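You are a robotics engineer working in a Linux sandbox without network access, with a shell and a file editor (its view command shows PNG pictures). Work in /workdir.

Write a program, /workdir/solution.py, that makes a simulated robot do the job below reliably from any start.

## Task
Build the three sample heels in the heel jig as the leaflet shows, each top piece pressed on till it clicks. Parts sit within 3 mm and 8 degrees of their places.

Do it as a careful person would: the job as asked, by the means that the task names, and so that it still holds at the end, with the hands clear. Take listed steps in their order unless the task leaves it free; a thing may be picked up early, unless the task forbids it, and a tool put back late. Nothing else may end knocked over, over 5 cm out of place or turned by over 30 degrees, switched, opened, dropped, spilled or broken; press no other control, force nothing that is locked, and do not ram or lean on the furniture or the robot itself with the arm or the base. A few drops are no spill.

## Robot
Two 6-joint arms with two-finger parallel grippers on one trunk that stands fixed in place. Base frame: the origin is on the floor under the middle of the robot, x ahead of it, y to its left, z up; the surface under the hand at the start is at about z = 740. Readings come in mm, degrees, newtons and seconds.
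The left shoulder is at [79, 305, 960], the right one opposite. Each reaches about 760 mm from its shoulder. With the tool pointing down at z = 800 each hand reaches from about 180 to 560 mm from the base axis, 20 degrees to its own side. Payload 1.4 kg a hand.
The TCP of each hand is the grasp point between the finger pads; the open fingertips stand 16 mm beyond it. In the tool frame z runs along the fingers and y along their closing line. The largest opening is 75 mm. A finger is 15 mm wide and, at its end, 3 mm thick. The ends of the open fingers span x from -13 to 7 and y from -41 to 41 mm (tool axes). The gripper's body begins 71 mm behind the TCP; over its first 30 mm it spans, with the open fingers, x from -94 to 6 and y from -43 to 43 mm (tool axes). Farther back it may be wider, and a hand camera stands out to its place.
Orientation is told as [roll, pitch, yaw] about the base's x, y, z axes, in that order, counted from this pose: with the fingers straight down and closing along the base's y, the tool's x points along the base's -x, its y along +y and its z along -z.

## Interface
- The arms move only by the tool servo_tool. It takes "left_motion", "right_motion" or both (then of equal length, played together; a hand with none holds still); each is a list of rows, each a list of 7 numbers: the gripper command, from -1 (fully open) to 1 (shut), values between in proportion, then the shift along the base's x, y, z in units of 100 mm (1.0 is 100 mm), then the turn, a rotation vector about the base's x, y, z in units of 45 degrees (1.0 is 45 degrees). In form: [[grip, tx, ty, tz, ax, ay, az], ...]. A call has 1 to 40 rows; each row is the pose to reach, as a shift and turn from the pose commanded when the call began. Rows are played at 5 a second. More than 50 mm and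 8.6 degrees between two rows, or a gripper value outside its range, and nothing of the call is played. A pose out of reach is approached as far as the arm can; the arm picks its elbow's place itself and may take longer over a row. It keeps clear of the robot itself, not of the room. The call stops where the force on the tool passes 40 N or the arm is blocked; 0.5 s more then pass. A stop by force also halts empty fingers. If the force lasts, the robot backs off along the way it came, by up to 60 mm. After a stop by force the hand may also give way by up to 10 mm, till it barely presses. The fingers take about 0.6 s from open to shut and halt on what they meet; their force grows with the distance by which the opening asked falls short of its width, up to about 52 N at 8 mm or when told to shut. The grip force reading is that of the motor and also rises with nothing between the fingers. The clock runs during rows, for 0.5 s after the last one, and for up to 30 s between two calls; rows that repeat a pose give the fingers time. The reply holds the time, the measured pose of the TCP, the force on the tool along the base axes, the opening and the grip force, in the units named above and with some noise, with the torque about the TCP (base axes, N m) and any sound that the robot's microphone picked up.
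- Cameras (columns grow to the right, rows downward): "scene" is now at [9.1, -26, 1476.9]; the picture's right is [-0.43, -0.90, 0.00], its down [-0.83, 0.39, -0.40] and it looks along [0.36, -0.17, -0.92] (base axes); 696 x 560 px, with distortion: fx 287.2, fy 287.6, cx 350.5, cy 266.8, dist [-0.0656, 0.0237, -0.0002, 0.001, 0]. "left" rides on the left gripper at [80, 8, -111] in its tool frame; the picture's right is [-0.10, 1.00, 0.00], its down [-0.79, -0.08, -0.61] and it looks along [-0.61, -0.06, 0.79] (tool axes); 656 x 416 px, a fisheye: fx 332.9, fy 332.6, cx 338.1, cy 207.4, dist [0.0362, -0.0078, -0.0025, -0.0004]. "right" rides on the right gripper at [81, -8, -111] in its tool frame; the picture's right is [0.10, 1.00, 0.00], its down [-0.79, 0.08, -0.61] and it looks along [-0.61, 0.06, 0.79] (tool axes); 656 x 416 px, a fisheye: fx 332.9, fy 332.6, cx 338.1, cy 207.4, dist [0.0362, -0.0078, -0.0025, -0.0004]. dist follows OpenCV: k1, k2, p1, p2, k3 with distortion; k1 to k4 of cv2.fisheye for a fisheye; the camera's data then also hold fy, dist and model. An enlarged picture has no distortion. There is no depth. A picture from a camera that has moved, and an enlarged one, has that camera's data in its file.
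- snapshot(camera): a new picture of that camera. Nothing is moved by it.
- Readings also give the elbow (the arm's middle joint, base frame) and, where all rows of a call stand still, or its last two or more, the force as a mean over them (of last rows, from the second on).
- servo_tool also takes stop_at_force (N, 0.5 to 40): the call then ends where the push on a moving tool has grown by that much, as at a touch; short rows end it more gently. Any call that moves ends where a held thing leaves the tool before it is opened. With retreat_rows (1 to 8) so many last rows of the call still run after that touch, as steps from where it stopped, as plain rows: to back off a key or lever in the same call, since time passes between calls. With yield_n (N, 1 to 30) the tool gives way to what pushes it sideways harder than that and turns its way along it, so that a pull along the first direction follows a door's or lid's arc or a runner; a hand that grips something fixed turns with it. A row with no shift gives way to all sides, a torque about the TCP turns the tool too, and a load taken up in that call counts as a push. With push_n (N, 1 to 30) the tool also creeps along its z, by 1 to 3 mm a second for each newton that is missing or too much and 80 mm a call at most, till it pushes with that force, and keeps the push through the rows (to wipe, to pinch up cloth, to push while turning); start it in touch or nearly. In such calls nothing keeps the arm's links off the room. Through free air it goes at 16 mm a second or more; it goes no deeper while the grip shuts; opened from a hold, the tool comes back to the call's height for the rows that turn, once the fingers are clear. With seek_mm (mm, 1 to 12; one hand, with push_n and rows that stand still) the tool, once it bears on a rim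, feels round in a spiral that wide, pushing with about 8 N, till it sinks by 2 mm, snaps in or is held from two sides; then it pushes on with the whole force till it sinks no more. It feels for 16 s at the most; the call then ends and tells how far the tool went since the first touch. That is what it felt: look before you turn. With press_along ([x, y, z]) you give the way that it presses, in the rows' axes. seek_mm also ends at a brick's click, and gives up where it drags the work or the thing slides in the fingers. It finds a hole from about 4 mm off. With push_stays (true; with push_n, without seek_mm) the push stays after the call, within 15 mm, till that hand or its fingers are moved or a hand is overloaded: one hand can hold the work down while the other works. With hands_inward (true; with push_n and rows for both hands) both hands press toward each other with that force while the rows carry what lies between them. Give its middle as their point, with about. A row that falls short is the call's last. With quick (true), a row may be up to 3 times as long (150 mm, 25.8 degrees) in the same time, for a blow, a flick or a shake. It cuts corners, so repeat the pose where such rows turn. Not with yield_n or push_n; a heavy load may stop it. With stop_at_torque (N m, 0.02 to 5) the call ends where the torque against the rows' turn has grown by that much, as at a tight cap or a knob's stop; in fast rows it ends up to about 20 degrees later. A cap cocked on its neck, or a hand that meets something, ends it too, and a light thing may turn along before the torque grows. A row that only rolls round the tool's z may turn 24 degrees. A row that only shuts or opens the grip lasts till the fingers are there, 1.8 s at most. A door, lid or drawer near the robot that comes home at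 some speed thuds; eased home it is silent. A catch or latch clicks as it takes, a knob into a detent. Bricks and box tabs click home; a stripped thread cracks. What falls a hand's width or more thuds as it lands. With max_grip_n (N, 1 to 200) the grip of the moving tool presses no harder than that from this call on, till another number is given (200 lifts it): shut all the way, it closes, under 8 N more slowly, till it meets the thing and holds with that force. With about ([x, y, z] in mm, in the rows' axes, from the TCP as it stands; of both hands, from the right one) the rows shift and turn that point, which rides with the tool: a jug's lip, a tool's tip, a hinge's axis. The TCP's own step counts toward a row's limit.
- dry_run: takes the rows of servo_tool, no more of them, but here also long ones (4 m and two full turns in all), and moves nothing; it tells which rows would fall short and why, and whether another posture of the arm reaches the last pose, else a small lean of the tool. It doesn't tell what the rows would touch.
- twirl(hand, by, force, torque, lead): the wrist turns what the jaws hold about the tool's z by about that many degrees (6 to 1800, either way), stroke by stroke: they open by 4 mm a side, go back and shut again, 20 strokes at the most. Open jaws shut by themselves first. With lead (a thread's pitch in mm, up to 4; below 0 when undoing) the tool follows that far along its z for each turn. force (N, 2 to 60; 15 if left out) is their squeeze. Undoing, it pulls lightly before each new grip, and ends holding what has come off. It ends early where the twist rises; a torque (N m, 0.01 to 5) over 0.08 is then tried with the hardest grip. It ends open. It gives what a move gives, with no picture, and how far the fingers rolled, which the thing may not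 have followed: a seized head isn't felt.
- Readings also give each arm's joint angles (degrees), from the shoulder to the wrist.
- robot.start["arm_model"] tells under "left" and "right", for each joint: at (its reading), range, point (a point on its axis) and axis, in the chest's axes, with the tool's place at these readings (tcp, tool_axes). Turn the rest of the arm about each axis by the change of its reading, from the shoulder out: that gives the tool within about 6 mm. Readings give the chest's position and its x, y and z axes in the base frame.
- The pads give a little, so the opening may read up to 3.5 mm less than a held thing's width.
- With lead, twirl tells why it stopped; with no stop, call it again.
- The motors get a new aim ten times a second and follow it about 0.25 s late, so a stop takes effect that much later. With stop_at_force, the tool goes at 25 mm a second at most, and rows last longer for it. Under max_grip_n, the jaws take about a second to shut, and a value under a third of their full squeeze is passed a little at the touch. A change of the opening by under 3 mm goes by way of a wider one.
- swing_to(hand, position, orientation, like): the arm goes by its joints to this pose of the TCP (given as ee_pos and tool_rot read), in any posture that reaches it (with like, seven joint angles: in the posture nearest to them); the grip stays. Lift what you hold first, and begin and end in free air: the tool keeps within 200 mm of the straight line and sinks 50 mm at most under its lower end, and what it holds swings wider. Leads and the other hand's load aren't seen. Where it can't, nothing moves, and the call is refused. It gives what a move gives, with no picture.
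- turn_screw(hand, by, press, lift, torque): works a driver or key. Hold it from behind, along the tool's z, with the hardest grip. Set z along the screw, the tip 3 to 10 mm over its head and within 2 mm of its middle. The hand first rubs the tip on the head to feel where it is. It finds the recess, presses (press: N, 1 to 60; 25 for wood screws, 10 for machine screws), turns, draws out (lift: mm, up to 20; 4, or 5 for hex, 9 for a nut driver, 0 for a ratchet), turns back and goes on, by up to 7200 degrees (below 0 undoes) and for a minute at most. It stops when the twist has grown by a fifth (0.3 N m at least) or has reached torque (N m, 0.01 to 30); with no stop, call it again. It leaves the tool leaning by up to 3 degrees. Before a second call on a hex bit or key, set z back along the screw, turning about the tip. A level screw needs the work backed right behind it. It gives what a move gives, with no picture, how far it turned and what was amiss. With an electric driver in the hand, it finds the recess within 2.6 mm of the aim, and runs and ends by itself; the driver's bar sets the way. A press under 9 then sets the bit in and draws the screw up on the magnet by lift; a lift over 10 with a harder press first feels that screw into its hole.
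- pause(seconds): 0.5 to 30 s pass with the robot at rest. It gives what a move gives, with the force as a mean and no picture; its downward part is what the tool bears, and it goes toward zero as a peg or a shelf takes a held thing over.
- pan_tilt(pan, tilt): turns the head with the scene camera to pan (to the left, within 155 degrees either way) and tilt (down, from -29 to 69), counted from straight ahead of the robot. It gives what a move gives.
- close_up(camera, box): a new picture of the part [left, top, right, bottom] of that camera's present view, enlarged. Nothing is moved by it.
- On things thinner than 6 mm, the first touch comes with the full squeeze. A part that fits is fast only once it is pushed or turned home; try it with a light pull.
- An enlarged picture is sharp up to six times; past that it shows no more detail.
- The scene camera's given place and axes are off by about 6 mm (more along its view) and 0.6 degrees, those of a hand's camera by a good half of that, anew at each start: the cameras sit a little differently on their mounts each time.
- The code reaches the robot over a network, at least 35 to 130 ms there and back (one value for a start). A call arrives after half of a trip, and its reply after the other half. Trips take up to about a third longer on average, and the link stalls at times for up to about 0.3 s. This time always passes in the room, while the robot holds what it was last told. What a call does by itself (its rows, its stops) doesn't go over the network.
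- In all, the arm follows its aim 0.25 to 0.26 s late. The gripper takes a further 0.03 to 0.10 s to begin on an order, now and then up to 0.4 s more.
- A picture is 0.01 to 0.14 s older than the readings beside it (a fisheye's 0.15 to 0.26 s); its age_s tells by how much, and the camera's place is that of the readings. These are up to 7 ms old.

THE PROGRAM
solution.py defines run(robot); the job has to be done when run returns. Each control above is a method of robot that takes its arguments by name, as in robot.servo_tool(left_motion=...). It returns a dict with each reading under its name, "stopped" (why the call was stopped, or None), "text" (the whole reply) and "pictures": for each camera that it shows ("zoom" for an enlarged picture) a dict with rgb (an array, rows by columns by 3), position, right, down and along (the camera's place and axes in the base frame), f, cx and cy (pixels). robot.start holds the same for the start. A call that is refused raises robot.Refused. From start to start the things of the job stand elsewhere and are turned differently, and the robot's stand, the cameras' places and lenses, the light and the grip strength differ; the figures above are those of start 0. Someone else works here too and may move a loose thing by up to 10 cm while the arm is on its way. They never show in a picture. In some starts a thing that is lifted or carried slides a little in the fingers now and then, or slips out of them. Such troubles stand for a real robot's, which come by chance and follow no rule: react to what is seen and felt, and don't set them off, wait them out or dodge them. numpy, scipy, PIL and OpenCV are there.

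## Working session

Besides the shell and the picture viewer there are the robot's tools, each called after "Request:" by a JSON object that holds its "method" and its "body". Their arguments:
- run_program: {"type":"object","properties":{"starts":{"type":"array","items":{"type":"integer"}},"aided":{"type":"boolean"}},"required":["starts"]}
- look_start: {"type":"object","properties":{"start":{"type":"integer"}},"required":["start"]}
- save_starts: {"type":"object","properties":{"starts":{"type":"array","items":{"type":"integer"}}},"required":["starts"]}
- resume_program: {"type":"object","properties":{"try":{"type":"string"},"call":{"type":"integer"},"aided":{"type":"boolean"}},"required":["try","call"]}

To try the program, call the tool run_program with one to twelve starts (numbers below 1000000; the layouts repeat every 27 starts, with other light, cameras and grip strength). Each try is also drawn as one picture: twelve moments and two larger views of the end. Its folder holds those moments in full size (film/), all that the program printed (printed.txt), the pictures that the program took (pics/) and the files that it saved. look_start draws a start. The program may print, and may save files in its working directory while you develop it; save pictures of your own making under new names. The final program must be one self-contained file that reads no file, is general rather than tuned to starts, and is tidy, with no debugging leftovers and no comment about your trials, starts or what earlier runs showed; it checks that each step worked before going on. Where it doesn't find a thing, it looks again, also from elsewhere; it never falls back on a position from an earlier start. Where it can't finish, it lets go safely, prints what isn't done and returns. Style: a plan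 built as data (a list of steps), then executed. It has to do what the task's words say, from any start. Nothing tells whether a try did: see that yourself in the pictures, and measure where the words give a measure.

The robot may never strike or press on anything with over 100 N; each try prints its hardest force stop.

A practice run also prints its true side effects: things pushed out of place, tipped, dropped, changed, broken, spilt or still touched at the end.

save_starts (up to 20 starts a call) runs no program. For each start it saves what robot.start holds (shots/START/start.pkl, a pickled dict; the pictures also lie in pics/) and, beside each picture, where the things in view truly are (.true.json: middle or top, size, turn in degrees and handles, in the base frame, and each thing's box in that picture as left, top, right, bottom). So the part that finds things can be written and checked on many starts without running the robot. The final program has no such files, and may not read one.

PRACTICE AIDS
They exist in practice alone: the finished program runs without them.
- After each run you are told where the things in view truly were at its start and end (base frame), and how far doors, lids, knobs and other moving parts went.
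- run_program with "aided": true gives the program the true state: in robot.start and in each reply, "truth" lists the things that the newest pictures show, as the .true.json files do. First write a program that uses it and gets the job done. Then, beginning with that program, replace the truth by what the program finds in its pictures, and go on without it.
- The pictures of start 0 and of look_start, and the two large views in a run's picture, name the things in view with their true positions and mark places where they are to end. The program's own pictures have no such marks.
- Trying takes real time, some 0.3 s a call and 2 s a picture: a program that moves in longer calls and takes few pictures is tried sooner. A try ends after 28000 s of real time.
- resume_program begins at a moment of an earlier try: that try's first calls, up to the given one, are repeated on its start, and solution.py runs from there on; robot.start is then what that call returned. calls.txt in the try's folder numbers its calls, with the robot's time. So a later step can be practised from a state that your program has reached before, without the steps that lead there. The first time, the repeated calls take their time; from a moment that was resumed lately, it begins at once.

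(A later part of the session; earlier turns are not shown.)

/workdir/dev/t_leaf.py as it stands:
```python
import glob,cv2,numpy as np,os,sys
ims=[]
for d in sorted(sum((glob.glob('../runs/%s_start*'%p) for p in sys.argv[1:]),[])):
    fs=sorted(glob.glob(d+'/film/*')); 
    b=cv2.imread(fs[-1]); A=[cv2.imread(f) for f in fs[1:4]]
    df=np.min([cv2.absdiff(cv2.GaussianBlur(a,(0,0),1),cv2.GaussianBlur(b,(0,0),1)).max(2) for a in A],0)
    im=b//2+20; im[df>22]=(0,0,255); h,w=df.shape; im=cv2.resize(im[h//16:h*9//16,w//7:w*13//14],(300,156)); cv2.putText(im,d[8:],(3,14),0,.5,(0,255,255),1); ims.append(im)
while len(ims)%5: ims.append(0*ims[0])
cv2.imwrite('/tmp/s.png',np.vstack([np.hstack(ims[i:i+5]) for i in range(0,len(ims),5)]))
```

Request:
{"method": "run_program", "body": {"starts": [47,48,49,50,51,52]}}

```text
start 47: the program ran to its end; ended at 785 s after 416 calls; force stops 0; side effects: none; picture: runs/040_start47/film.png
truly, at the start (base frame, mm): low heel seat middle [640.0, 336.0, 758.0], turned 11.0 degrees; large lift middle [426.0, 400.0, 744.0], turned -13.0 degrees; middling lift middle [706.0, 164.0, 744.0], turned -103.0 degrees; medium heel seat middle [450.0, -107.0, 762.0], turned -178.0 degrees; large lift middle [647.0, -360.0, 744.0], turned -90.0 degrees; middling lift middle [527.0, 450.0, 744.0], turned -100.0 degrees; small lift middle [412.0, 161.0, 744.0], turned 12.0 degrees; high heel seat middle [704.0, 7.0, 766.0], turned 50.0 degrees; large lift middle [376.0, 29.0, 744.0], turned -4.0 degrees; middling lift middle [539.0, -445.0, 744.0], turned 70.0 degrees; small lift middle [541.0, -303.0, 744.0], turned -26.0 degrees; tiny lift middle [481.0, 291.0, 744.0], turned -130.0 degrees; top piece middle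 [450.0, 42.0, 744.0], turned -97.0 degrees; top piece middle [626.0, -175.0, 744.0], turned -20.0 degrees; top piece middle [340.0, 198.0, 744.0], turned -120.0 degrees
truly, at the end (base frame, mm): low heel seat middle [573.0, 145.0, 766.0], turned -89.0 degrees; large lift middle [572.0, 144.0, 767.0], turned -89.0 degrees; middling lift middle [571.0, 60.0, 775.0], turned -89.0 degrees; medium heel seat middle [572.0, 60.0, 770.0], turned -89.0 degrees; large lift middle [571.0, 60.0, 767.0], turned -89.0 degrees; middling lift middle [571.0, 144.0, 775.0], turned -90.0 degrees; small lift middle [569.0, -24.0, 783.0], turned -90.0 degrees; high heel seat middle [572.0, -25.0, 774.0], turned -90.0 degrees; large lift middle [571.0, -24.0, 767.0], turned -90.0 degrees; middling lift middle [570.0, -24.0, 775.0], turned -90.0 degrees; small lift middle [570.0, 60.0, 783.0], turned -89.0 degrees; tiny lift middle [569.0, -24.0, 791.0], turned -90.0 degrees; top piece middle [570.0, 145.0, 784.0], turned -90.0 degrees; top piece middle [569.0, 60.0, 792.0], turned -89.0 degrees; top piece middle [568.0, -25.0, 800.0], turned -90.0 degrees
The three heels are built.

start 48: the program ran to its end; ended at 935 s after 475 calls; force stops 0; side effects: none; picture: runs/040_start48/film.png
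truly, at the start (base frame, mm): low heel seat middle [416.0, 101.0, 758.0], turned -106.0 degrees; large lift middle [481.0, 484.0, 744.0], turned -126.0 degrees; middling lift middle [398.0, 220.0, 744.0], turned 58.0 degrees; medium heel seat middle [604.0, -179.0, 762.0], turned 135.0 degrees; large lift middle [732.0, -289.0, 744.0], turned -178.0 degrees; middling lift middle [477.0, 392.0, 744.0], turned -38.0 degrees; small lift middle [625.0, 237.0, 744.0], turned -142.0 degrees; high heel seat middle [455.0, -223.0, 766.0], turned 36.0 degrees; large lift middle [628.0, 78.0, 744.0], turned -85.0 degrees; middling lift middle [407.0, -121.0, 744.0], turned -103.0 degrees; small lift middle [391.0, -352.0, 744.0], turned 107.0 degrees; tiny lift middle [547.0, 247.0, 744.0], turned -3.0 degrees; top piece middle [310.0, -68.0, 744.0], turned -5.0 degrees; top piece middle [333.0, 27.0, 744.0], turned -106.0 degrees; top piece middle [314.0, 125.0, 744.0], turned -103.0 degrees
truly, at the end (base frame, mm): low heel seat middle [523.0, 145.0, 766.0], turned -90.0 degrees; large lift middle [522.0, 145.0, 767.0], turned -91.0 degrees; middling lift middle [521.0, -24.0, 775.0], turned -91.0 degrees; medium heel seat middle [524.0, 60.0, 770.0], turned -90.0 degrees; large lift middle [522.0, -24.0, 767.0], turned -91.0 degrees; middling lift middle [521.0, 145.0, 775.0], turned -91.0 degrees; small lift middle [521.0, 60.0, 783.0], turned -90.0 degrees; high heel seat middle [523.0, -25.0, 774.0], turned -91.0 degrees; large lift middle [523.0, 61.0, 767.0], turned -90.0 degrees; middling lift middle [522.0, 61.0, 775.0], turned -90.0 degrees; small lift middle [520.0, -24.0, 783.0], turned -91.0 degrees; tiny lift middle [519.0, -25.0, 791.0], turned -91.0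 degrees; top piece middle [520.0, 145.0, 784.0], turned -90.0 degrees; top piece middle [520.0, 60.0, 792.0], turned -89.0 degrees; top piece middle [519.0, -25.0, 800.0], turned -90.0 degrees
The three heels are built.

start 49: the program ran to its end; ended at 1010 s after 524 calls; force stops 0; side effects: none; picture: runs/040_start49/film.png
truly, at the start (base frame, mm): low heel seat middle [351.0, 345.0, 758.0], turned -72.0 degrees; large lift middle [321.0, 635.0, 744.0], turned -117.0 degrees; middling lift middle [515.0, 446.0, 744.0], turned -139.0 degrees; medium heel seat middle [618.0, -113.0, 762.0], turned 102.0 degrees; large lift middle [698.0, -213.0, 744.0], turned -39.0 degrees; middling lift middle [281.0, 178.0, 744.0], turned -55.0 degrees; small lift middle [365.0, 240.0, 744.0], turned 83.0 degrees; high heel seat middle [615.0, 164.0, 766.0], turned -71.0 degrees; large lift middle [347.0, -133.0, 744.0], turned -8.0 degrees; middling lift middle [526.0, -209.0, 744.0], turned -159.0 degrees; small lift middle [316.0, -260.0, 744.0], turned -27.0 degrees; tiny lift middle [547.0, 355.0, 744.0], turned 62.0 degrees; top piece middle [589.0, 81.0, 744.0], turned -66.0 degrees; top piece middle [526.0, -124.0, 744.0], turned -108.0 degrees; top piece middle [303.0, -48.0, 744.0], turned 70.0 degrees
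truly, at the end (base frame, mm): low heel seat middle [473.0, 195.0, 766.0], turned -90.0 degrees; large lift middle [473.0, 195.0, 767.0], turned -90.0 degrees; middling lift middle [472.0, 195.0, 775.0], turned -90.0 degrees; medium heel seat middle [474.0, 110.0, 770.0], turned -90.0 degrees; large lift middle [473.0, 25.0, 767.0], turned -90.0 degrees; middling lift middle [472.0, 110.0, 775.0], turned -91.0 degrees; small lift middle [471.0, 25.0, 783.0], turned -91.0 degrees; high heel seat middle [473.0, 24.0, 774.0], turned -90.0 degrees; large lift middle [473.0, 110.0, 767.0], turned -91.0 degrees; middling lift middle [472.0, 25.0, 775.0], turned -90.0 degrees; small lift middle [471.0, 110.0, 783.0], turned -90.0 degrees; tiny lift middle [470.0, 24.0, 791.0], turned -91.0 degrees; top piece middle [471.0, 195.0, 784.0], turned -90.0 degrees; top piece middle [470.0, 110.0, 792.0], turned -91.0 degrees; top piece middle [469.0, 24.0, 800.0], turned -89.0 degrees
Trouble: the fingers did not close on the black top piece.
Trouble: the black top piece is not where it was.
Trouble: the black top piece is not where it was.
The three heels are built.

start 50: the program ran to its end; ended at 968 s after 500 calls; force stops 0; side effects: none; picture: runs/040_start50/film.png
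truly, at the start (base frame, mm): low heel seat middle [310.0, 167.0, 758.0], turned -25.0 degrees; large lift middle [602.0, 409.0, 744.0], turned -114.0 degrees; middling lift middle [320.0, 437.0, 744.0], turned 99.0 degrees; medium heel seat middle [366.0, -232.0, 762.0], turned 91.0 degrees; large lift middle [459.0, -232.0, 744.0], turned -146.0 degrees; middling lift middle [265.0, 73.0, 744.0], turned -140.0 degrees; small lift middle [524.0, 176.0, 744.0], turned -10.0 degrees; high heel seat middle [487.0, -347.0, 766.0], turned 18.0 degrees; large lift middle [214.0, -124.0, 744.0], turned -35.0 degrees; middling lift middle [270.0, -23.0, 744.0], turned -154.0 degrees; small lift middle [259.0, -303.0, 744.0], turned 27.0 degrees; tiny lift middle [524.0, -86.0, 744.0], turned -94.0 degrees; top piece middle [257.0, -211.0, 744.0], turned -64.0 degrees; top piece middle [377.0, -511.0, 744.0], turned -7.0 degrees; top piece middle [286.0, 253.0, 744.0], turned 55.0 degrees; leaflet middle [720.0, -7.0, 873.0], turned -96.0 degrees
truly, at the end (base frame, mm): low heel seat middle [423.0, 95.0, 766.0], turned -90.0 degrees; large lift middle [422.0, 10.0, 767.0], turned -90.0 degrees; middling lift middle [422.0, -74.0, 775.0], turned -90.0 degrees; medium heel seat middle [423.0, 10.0, 770.0], turned -90.0 degrees; large lift middle [423.0, 95.0, 767.0], turned -90.0 degrees; middling lift middle [422.0, 95.0, 775.0], turned -90.0 degrees; small lift middle [420.0, 10.0, 783.0], turned -90.0 degrees; high heel seat middle [423.0, -74.0, 774.0], turned -90.0 degrees; large lift middle [423.0, -74.0, 767.0], turned -90.0 degrees; middling lift middle [421.0, 10.0, 775.0], turned -90.0 degrees; small lift middle [421.0, -74.0, 783.0], turned -89.0 degrees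; tiny lift middle [420.0, -74.0, 791.0], turned -91.0 degrees; top piece middle [421.0, 95.0, 784.0], turned -90.0 degrees; top piece middle [419.0, 10.0, 792.0], turned -90.0 degrees; top piece middle [419.0, -74.0, 800.0], turned -90.0 degrees
Trouble: the tiny lift is not where it was.
Trouble: the right arm fell short of a pose.
The three heels are built.

start 51: the program ran to its end; ended at 890 s after 443 calls; force stops 0; side effects: none; picture: runs/040_start51/film.png
truly, at the start (base frame, mm): low heel seat middle [265.0, 137.0, 758.0], turned 129.0 degrees; large lift middle [281.0, 331.0, 744.0], turned -113.0 degrees; middling lift middle [449.0, 494.0, 744.0], turned 126.0 degrees; medium heel seat middle [271.0, -408.0, 762.0], turned 172.0 degrees; large lift middle [376.0, -245.0, 744.0], turned 150.0 degrees; middling lift middle [566.0, 135.0, 744.0], turned 111.0 degrees; small lift middle [248.0, -5.0, 744.0], turned 163.0 degrees; high heel seat middle [224.0, -286.0, 766.0], turned -135.0 degrees; large lift middle [334.0, 23.0, 744.0], turned -23.0 degrees; middling lift middle [453.0, -396.0, 744.0], turned -148.0 degrees; small lift middle [262.0, -85.0, 744.0], turned -171.0 degrees; tiny lift middle [522.0, 388.0, 744.0], turned 53.0 degrees; top piece middle [544.0, -102.0, 744.0], turned -26.0 degrees; top piece middle [526.0, 8.0, 744.0], turned -55.0 degrees; top piece middle [385.0, 255.0, 744.0], turned -77.0 degrees
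truly, at the end (base frame, mm): low heel seat middle [423.0, 95.0, 766.0], turned -91.0 degrees; large lift middle [423.0, 94.0, 767.0], turned -91.0 degrees; middling lift middle [422.0, -76.0, 775.0], turned -91.0 degrees; medium heel seat middle [423.0, 9.0, 770.0], turned -90.0 degrees; large lift middle [423.0, 10.0, 767.0], turned -90.0 degrees; middling lift middle [421.0, 95.0, 775.0], turned -91.0 degrees; small lift middle [421.0, -76.0, 783.0], turned -91.0 degrees; high heel seat middle [423.0, -76.0, 774.0], turned -91.0 degrees; large lift middle [422.0, -76.0, 767.0], turned -91.0 degrees; middling lift middle [422.0, 9.0, 775.0], turned -91.0 degrees; small lift middle [421.0, 9.0, 783.0], turned -91.0 degrees; tiny lift middle [420.0, -75.0, 791.0], turned -90.0 degrees; top piece middle [420.0, 95.0, 784.0], turned -91.0 degrees; top piece middle [420.0, 9.0, 792.0], turned -90.0 degrees; top piece middle [419.0, -76.0, 800.0], turned -91.0 degrees
The three heels are built.

start 52: the program ran to its end; ended at 973 s after 492 calls; force stops 0; side effects: none; picture: runs/040_start52/film.png
truly, at the start (base frame, mm): low heel seat middle [405.0, 412.0, 758.0], turned -84.0 degrees; large lift middle [229.0, 11.0, 744.0], turned 119.0 degrees; middling lift middle [224.0, 164.0, 744.0], turned -35.0 degrees; medium heel seat middle [625.0, -406.0, 762.0], turned -107.0 degrees; large lift middle [314.0, -413.0, 744.0], turned -39.0 degrees; middling lift middle [665.0, 249.0, 744.0], turned -44.0 degrees; small lift middle [382.0, 112.0, 744.0], turned -151.0 degrees; high heel seat middle [263.0, -105.0, 766.0], turned -104.0 degrees; large lift middle [235.0, -201.0, 744.0], turned 128.0 degrees; middling lift middle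 [481.0, -472.0, 744.0], turned -61.0 degrees; small lift middle [217.0, -393.0, 744.0], turned 68.0 degrees; tiny lift middle [557.0, -67.0, 744.0], turned 118.0 degrees; top piece middle [400.0, -322.0, 744.0], turned -175.0 degrees; top piece middle [574.0, -154.0, 744.0], turned 8.0 degrees; top piece middle [536.0, 161.0, 744.0], turned 19.0 degrees
truly, at the end (base frame, mm): low heel seat middle [423.0, -5.0, 766.0], turned -90.0 degrees; large lift middle [423.0, -174.0, 767.0], turned -90.0 degrees; middling lift middle [421.0, -91.0, 775.0], turned -90.0 degrees; medium heel seat middle [423.0, -90.0, 770.0], turned -90.0 degrees; large lift middle [423.0, -5.0, 767.0], turned -89.0 degrees; middling lift middle [422.0, -174.0, 775.0], turned -90.0 degrees; small lift middle [421.0, -90.0, 783.0], turned -90.0 degrees; high heel seat middle [424.0, -175.0, 774.0], turned -90.0 degrees; large lift middle [423.0, -91.0, 767.0], turned -90.0 degrees; middling lift middle [422.0, -5.0, 775.0], turned -90.0 degrees; small lift middle [421.0, -175.0, 783.0], turned -90.0 degrees; tiny lift middle [420.0, -175.0, 791.0], turned -90.0 degrees; top piece middle [421.0, -5.0, 784.0], turned -89.0 degrees; top piece middle [420.0, -90.0, 792.0], turned -90.0 degrees; top piece middle [419.0, -174.0, 800.0], turned -90.0 degrees
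Trouble: the right arm does not reach so far.
The three heels are built.
```

```bash
cd /workdir/dev; python3 t_leaf.py 040
```

```text
(no output)
```

View /tmp/s.png

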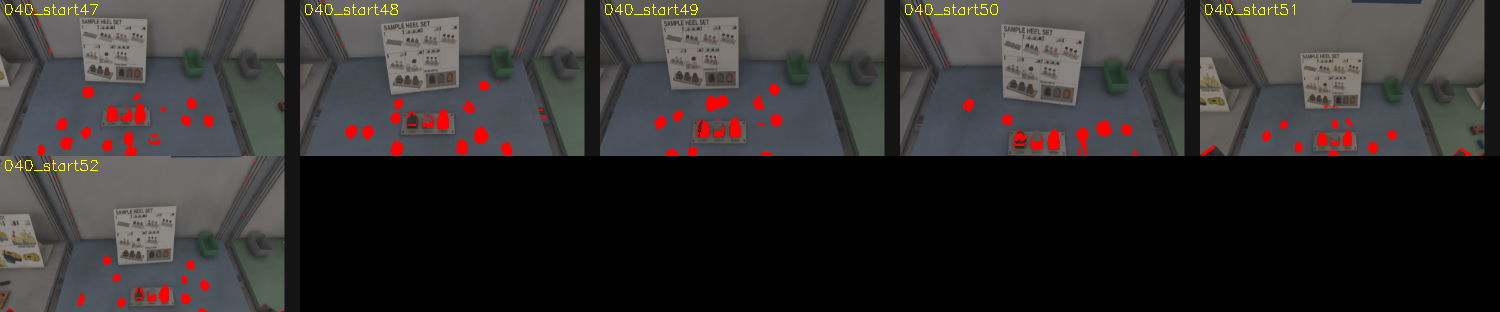

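View /workdir/runs/040_start49/film.png

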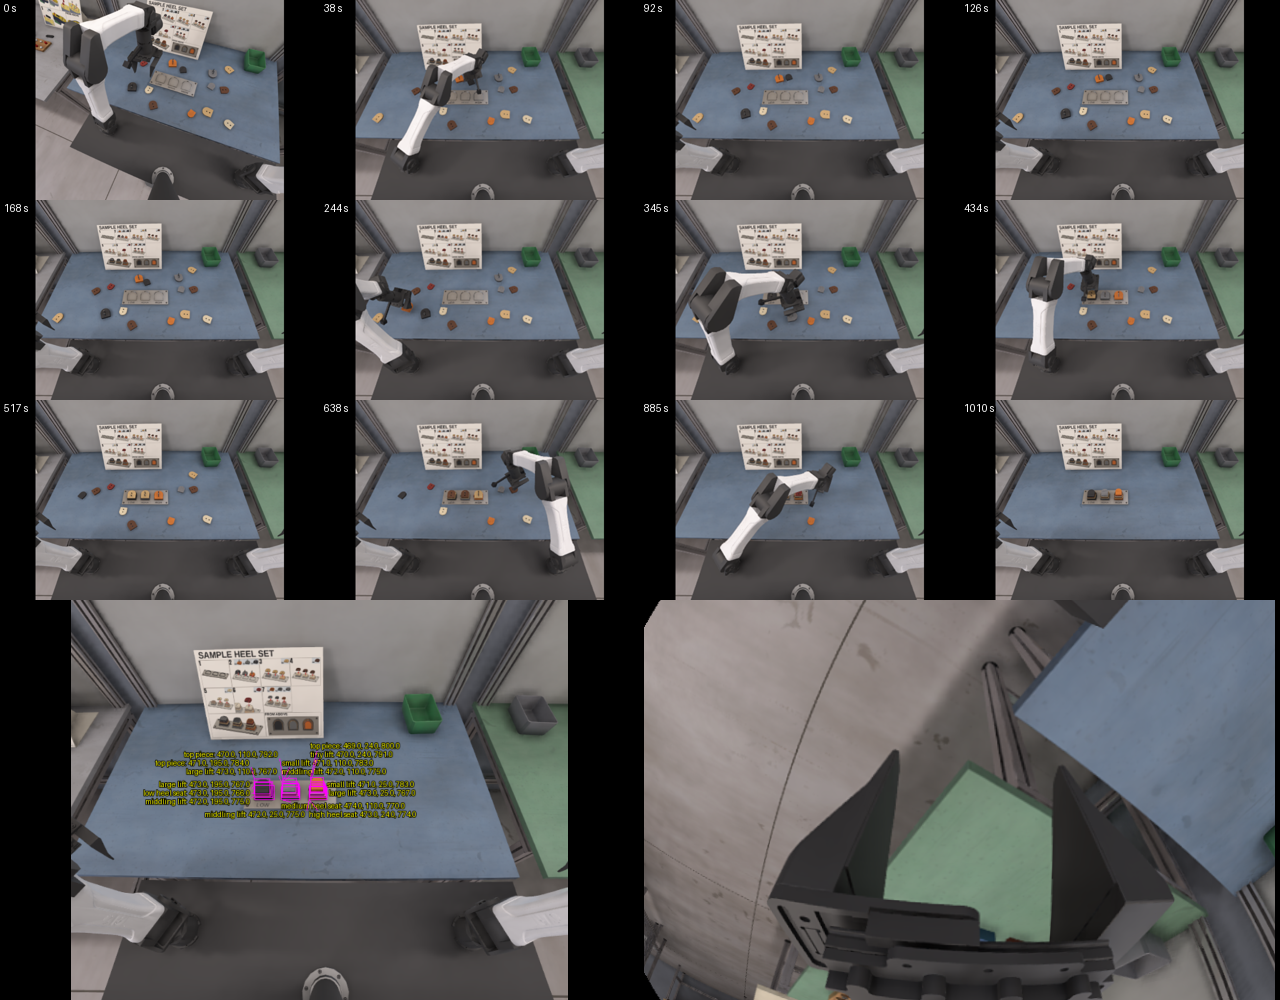

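Request:
{"method": "run_program", "body": {"starts": [53,58,59,60,61,62]}}

```text
start 53: the program ran to its end; ended at 791 s after 402 calls; force stops 0; side effects: none; picture: runs/041_start53/film.png
truly, at the start (base frame, mm): low heel seat middle [363.0, 218.0, 758.0], turned -13.0 degrees; large lift middle [576.0, -144.0, 744.0], turned -57.0 degrees; middling lift middle [396.0, 372.0, 744.0], turned -175.0 degrees; medium heel seat middle [290.0, -283.0, 762.0], turned -76.0 degrees; large lift middle [570.0, -438.0, 744.0], turned -133.0 degrees; middling lift middle [325.0, -92.0, 744.0], turned 43.0 degrees; small lift middle [229.0, 115.0, 744.0], turned 161.0 degrees; high heel seat middle [337.0, -396.0, 766.0], turned 95.0 degrees; large lift middle [585.0, -27.0, 744.0], turned -160.0 degrees; middling lift middle [578.0, -252.0, 744.0], turned -20.0 degrees; small lift middle [247.0, -200.0, 744.0], turned -176.0 degrees; tiny lift middle [548.0, 274.0, 744.0], turned -137.0 degrees; top piece middle [215.0, -388.0, 744.0], turned 83.0 degrees; top piece middle [244.0, -123.0, 744.0], turned 3.0 degrees; top piece middle [489.0, 132.0, 744.0], turned -101.0 degrees
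truly, at the end (base frame, mm): low heel seat middle [423.0, -6.0, 766.0], turned -90.0 degrees; large lift middle [423.0, -6.0, 767.0], turned -90.0 degrees; middling lift middle [422.0, -6.0, 775.0], turned -90.0 degrees; medium heel seat middle [423.0, -90.0, 770.0], turned -90.0 degrees; large lift middle [422.0, -175.0, 767.0], turned -91.0 degrees; middling lift middle [420.0, -175.0, 775.0], turned -91.0 degrees; small lift middle [419.0, -175.0, 783.0], turned -91.0 degrees; high heel seat middle [422.0, -175.0, 774.0], turned -90.0 degrees; large lift middle [423.0, -90.0, 767.0], turned -89.0 degrees; middling lift middle [422.0, -90.0, 775.0], turned -90.0 degrees; small lift middle [421.0, -91.0, 783.0], turned -90.0 degrees; tiny lift middle [419.0, -175.0, 791.0], turned -91.0 degrees; top piece middle [421.0, -6.0, 784.0], turned -90.0 degrees; top piece middle [420.0, -90.0, 792.0], turned -89.0 degrees; top piece middle [418.0, -175.0, 800.0], turned -92.0 degrees
The three heels are built.

start 58: the program ran to its end; ended at 977 s after 480 calls; force stops 0; side effects: none; picture: runs/041_start58/film.png
truly, at the start (base frame, mm): low heel seat middle [390.0, 447.0, 758.0], turned 156.0 degrees; large lift middle [384.0, -77.0, 744.0], turned -163.0 degrees; middling lift middle [546.0, 158.0, 744.0], turned 156.0 degrees; medium heel seat middle [567.0, -509.0, 762.0], turned 130.0 degrees; large lift middle [550.0, -363.0, 744.0], turned 73.0 degrees; middling lift middle [635.0, 190.0, 744.0], turned -41.0 degrees; small lift middle [403.0, 77.0, 744.0], turned -54.0 degrees; high heel seat middle [643.0, -142.0, 766.0], turned 93.0 degrees; large lift middle [305.0, 156.0, 744.0], turned -59.0 degrees; middling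 lift middle [749.0, -304.0, 744.0], turned -147.0 degrees; small lift middle [566.0, -255.0, 744.0], turned -167.0 degrees; tiny lift middle [466.0, 268.0, 744.0], turned -172.0 degrees; top piece middle [371.0, -356.0, 744.0], turned 129.0 degrees; top piece middle [430.0, -257.0, 744.0], turned -48.0 degrees; top piece middle [371.0, 294.0, 744.0], turned 121.0 degrees
truly, at the end (base frame, mm): low heel seat middle [523.0, 45.0, 766.0], turned -90.0 degrees; large lift middle [522.0, 46.0, 767.0], turned -90.0 degrees; middling lift middle [522.0, 45.0, 775.0], turned -89.0 degrees; medium heel seat middle [523.0, -40.0, 770.0], turned -91.0 degrees; large lift middle [523.0, -125.0, 767.0], turned -91.0 degrees; middling lift middle [522.0, -40.0, 775.0], turned -91.0 degrees; small lift middle [521.0, -40.0, 783.0], turned -90.0 degrees; high heel seat middle [523.0, -125.0, 774.0], turned -91.0 degrees; large lift middle [522.0, -40.0, 767.0], turned -91.0 degrees; middling lift middle [522.0, -125.0, 775.0], turned -91.0 degrees; small lift middle [521.0, -125.0, 783.0], turned -91.0 degrees; tiny lift middle [520.0, -126.0, 791.0], turned -91.0 degrees; top piece middle [520.0, 45.0, 784.0], turned -90.0 degrees; top piece middle [519.0, -40.0, 792.0], turned -91.0 degrees; top piece middle [519.0, -125.0, 800.0], turned -91.0 degrees
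Trouble: the left arm fell short of a pose.
The three heels are built.

start 59: the program ran to its end; ended at 990 s after 492 calls; force stops 0; side effects: none; picture: runs/041_start59/film.png
truly, at the start (base frame, mm): low heel seat middle [238.0, 252.0, 758.0], turned 128.0 degrees; large lift middle [465.0, 220.0, 744.0], turned 127.0 degrees; middling lift middle [430.0, 345.0, 744.0], turned -135.0 degrees; medium heel seat middle [338.0, -214.0, 762.0], turned -117.0 degrees; large lift middle [212.0, -46.0, 744.0], turned 77.0 degrees; middling lift middle [271.0, 113.0, 744.0], turned -72.0 degrees; small lift middle [413.0, 448.0, 744.0], turned 10.0 degrees; high heel seat middle [648.0, -312.0, 766.0], turned -10.0 degrees; large lift middle [556.0, -91.0, 744.0], turned -128.0 degrees; middling lift middle [244.0, -294.0, 744.0], turned 52.0 degrees; small lift middle [587.0, -207.0, 744.0], turned -156.0 degrees; tiny lift middle [251.0, 358.0, 744.0], turned -168.0 degrees; top piece middle [561.0, -295.0, 744.0], turned 11.0 degrees; top piece middle [530.0, -7.0, 744.0], turned -17.0 degrees; top piece middle [576.0, 98.0, 744.0], turned -98.0 degrees
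truly, at the end (base frame, mm): low heel seat middle [424.0, 95.0, 766.0], turned -89.0 degrees; large lift middle [422.0, 10.0, 767.0], turned -91.0 degrees; middling lift middle [422.0, 95.0, 775.0], turned -89.0 degrees; medium heel seat middle [423.0, 10.0, 770.0], turned -91.0 degrees; large lift middle [423.0, -75.0, 767.0], turned -90.0 degrees; middling lift middle [421.0, 10.0, 775.0], turned -91.0 degrees; small lift middle [421.0, 10.0, 783.0], turned -91.0 degrees; high heel seat middle [423.0, -76.0, 774.0], turned -90.0 degrees; large lift middle [423.0, 95.0, 767.0], turned -89.0 degrees; middling lift middle [422.0, -76.0, 775.0], turned -90.0 degrees; small lift middle [421.0, -76.0, 783.0], turned -90.0 degrees; tiny lift middle [420.0, -76.0, 791.0], turned -90.0 degrees; top piece middle [421.0, 95.0, 784.0], turned -89.0 degrees; top piece middle [420.0, 10.0, 792.0], turned -91.0 degrees; top piece middle [419.0, -76.0, 800.0], turned -90.0 degrees
The three heels are built.

start 60: the program ran to its end; ended at 884 s after 427 calls; force stops 0; side effects: none; picture: runs/041_start60/film.png
truly, at the start (base frame, mm): low heel seat middle [269.0, 74.0, 758.0], turned 155.0 degrees; large lift middle [365.0, 103.0, 744.0], turned -65.0 degrees; middling lift middle [417.0, 385.0, 744.0], turned 93.0 degrees; medium heel seat middle [342.0, -125.0, 762.0], turned -16.0 degrees; large lift middle [597.0, -162.0, 744.0], turned -144.0 degrees; middling lift middle [315.0, 214.0, 744.0], turned 111.0 degrees; small lift middle [618.0, 253.0, 744.0], turned -16.0 degrees; high heel seat middle [281.0, -411.0, 766.0], turned -136.0 degrees; large lift middle [255.0, -27.0, 744.0], turned 137.0 degrees; middling lift middle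 [360.0, -237.0, 744.0], turned -15.0 degrees; small lift middle [505.0, -422.0, 744.0], turned 162.0 degrees; tiny lift middle [604.0, 36.0, 744.0], turned 131.0 degrees; top piece middle [478.0, -261.0, 744.0], turned 170.0 degrees; top piece middle [362.0, 22.0, 744.0], turned 79.0 degrees; top piece middle [512.0, 253.0, 744.0], turned -127.0 degrees
truly, at the end (base frame, mm): low heel seat middle [473.0, 44.0, 766.0], turned -90.0 degrees; large lift middle [473.0, 44.0, 767.0], turned -90.0 degrees; middling lift middle [471.0, -126.0, 775.0], turned -90.0 degrees; medium heel seat middle [473.0, -41.0, 770.0], turned -90.0 degrees; large lift middle [472.0, -41.0, 767.0], turned -90.0 degrees; middling lift middle [472.0, -41.0, 775.0], turned -91.0 degrees; small lift middle [471.0, -126.0, 783.0], turned -90.0 degrees; high heel seat middle [473.0, -126.0, 774.0], turned -90.0 degrees; large lift middle [473.0, -126.0, 767.0], turned -90.0 degrees; middling lift middle [471.0, 44.0, 775.0], turned -90.0 degrees; small lift middle [471.0, -41.0, 783.0], turned -91.0 degrees; tiny lift middle [470.0, -126.0, 791.0], turned -90.0 degrees; top piece middle [471.0, 44.0, 784.0], turned -90.0 degrees; top piece middle [470.0, -41.0, 792.0], turned -90.0 degrees; top piece middle [469.0, -126.0, 800.0], turned -91.0 degrees
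The three heels are built.

start 61: the program ran to its end; ended at 963 s after 500 calls; force stops 0; side effects: none; picture: runs/041_start61/film.png
truly, at the start (base frame, mm): low heel seat middle [247.0, -77.0, 758.0], turned -135.0 degrees; large lift middle [557.0, 150.0, 744.0], turned -162.0 degrees; middling lift middle [456.0, 188.0, 744.0], turned 22.0 degrees; medium heel seat middle [332.0, -196.0, 762.0], turned 165.0 degrees; large lift middle [591.0, -153.0, 744.0], turned -144.0 degrees; middling lift middle [357.0, -55.0, 744.0], turned 175.0 degrees; small lift middle [586.0, 15.0, 744.0], turned -71.0 degrees; high heel seat middle [429.0, -423.0, 766.0], turned 19.0 degrees; large lift middle [267.0, 197.0, 744.0], turned 97.0 degrees; middling lift middle [518.0, -482.0, 744.0], turned 4.0 degrees; small lift middle [296.0, -555.0, 744.0], turned 129.0 degrees; tiny lift middle [466.0, 322.0, 744.0], turned 93.0 degrees; top piece middle [285.0, -408.0, 744.0], turned -152.0 degrees; top piece middle [604.0, -322.0, 744.0], turned -72.0 degrees; top piece middle [360.0, 62.0, 744.0], turned 102.0 degrees
truly, at the end (base frame, mm): low heel seat middle [473.0, -5.0, 766.0], turned -90.0 degrees; large lift middle [473.0, -6.0, 767.0], turned -90.0 degrees; middling lift middle [472.0, -90.0, 775.0], turned -91.0 degrees; medium heel seat middle [473.0, -90.0, 770.0], turned -90.0 degrees; large lift middle [472.0, -90.0, 767.0], turned -90.0 degrees; middling lift middle [472.0, -6.0, 775.0], turned -90.0 degrees; small lift middle [471.0, -91.0, 783.0], turned -90.0 degrees; high heel seat middle [473.0, -175.0, 774.0], turned -91.0 degrees; large lift middle [473.0, -175.0, 767.0], turned -91.0 degrees; middling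 lift middle [472.0, -176.0, 775.0], turned -91.0 degrees; small lift middle [471.0, -176.0, 783.0], turned -91.0 degrees; tiny lift middle [469.0, -176.0, 791.0], turned -91.0 degrees; top piece middle [471.0, -5.0, 784.0], turned -89.0 degrees; top piece middle [470.0, -90.0, 792.0], turned -90.0 degrees; top piece middle [469.0, -175.0, 800.0], turned -91.0 degrees
Trouble: the right arm does not reach so far.
The three heels are built.

start 62: the program ran to its end; ended at 1015 s after 494 calls; force stops 0; side effects: none; picture: runs/041_start62/film.png
truly, at the start (base frame, mm): low heel seat middle [358.0, 284.0, 758.0], turned 23.0 degrees; large lift middle [600.0, 7.0, 744.0], turned 143.0 degrees; middling lift middle [608.0, 242.0, 744.0], turned 178.0 degrees; medium heel seat middle [327.0, -123.0, 762.0], turned 76.0 degrees; large lift middle [622.0, -108.0, 744.0], turned 15.0 degrees; middling lift middle [303.0, 179.0, 744.0], turned 67.0 degrees; small lift middle [294.0, 477.0, 744.0], turned 81.0 degrees; high heel seat middle [290.0, -429.0, 766.0], turned 27.0 degrees; large lift middle [321.0, 22.0, 744.0], turned 46.0 degrees; middling lift middle [527.0, -145.0, 744.0], turned -17.0 degrees; small lift middle [512.0, -278.0, 744.0], turned -36.0 degrees; tiny lift middle [446.0, 344.0, 744.0], turned -154.0 degrees; top piece middle [409.0, -338.0, 744.0], turned 99.0 degrees; top piece middle [276.0, -230.0, 744.0], turned 136.0 degrees; top piece middle [560.0, 118.0, 744.0], turned 160.0 degrees
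truly, at the end (base frame, mm): low heel seat middle [473.0, 145.0, 766.0], turned -91.0 degrees; large lift middle [473.0, 145.0, 767.0], turned -91.0 degrees; middling lift middle [471.0, -25.0, 775.0], turned -90.0 degrees; medium heel seat middle [473.0, 60.0, 770.0], turned -90.0 degrees; large lift middle [472.0, -25.0, 767.0], turned -90.0 degrees; middling lift middle [472.0, 145.0, 775.0], turned -91.0 degrees; small lift middle [471.0, -25.0, 783.0], turned -90.0 degrees; high heel seat middle [473.0, -25.0, 774.0], turned -90.0 degrees; large lift middle [473.0, 60.0, 767.0], turned -90.0 degrees; middling lift middle [472.0, 61.0, 775.0], turned -90.0 degrees; small lift middle [471.0, 60.0, 783.0], turned -90.0 degrees; tiny lift middle [470.0, -25.0, 791.0], turned -90.0 degrees; top piece middle [471.0, 145.0, 784.0], turned -91.0 degrees; top piece middle [470.0, 60.0, 792.0], turned -90.0 degrees; top piece middle [469.0, -25.0, 800.0], turned -90.0 degrees
The three heels are built.
```

```bash
cd /workdir/dev; python3 t_leaf.py 041
```

```text
(no output)
```

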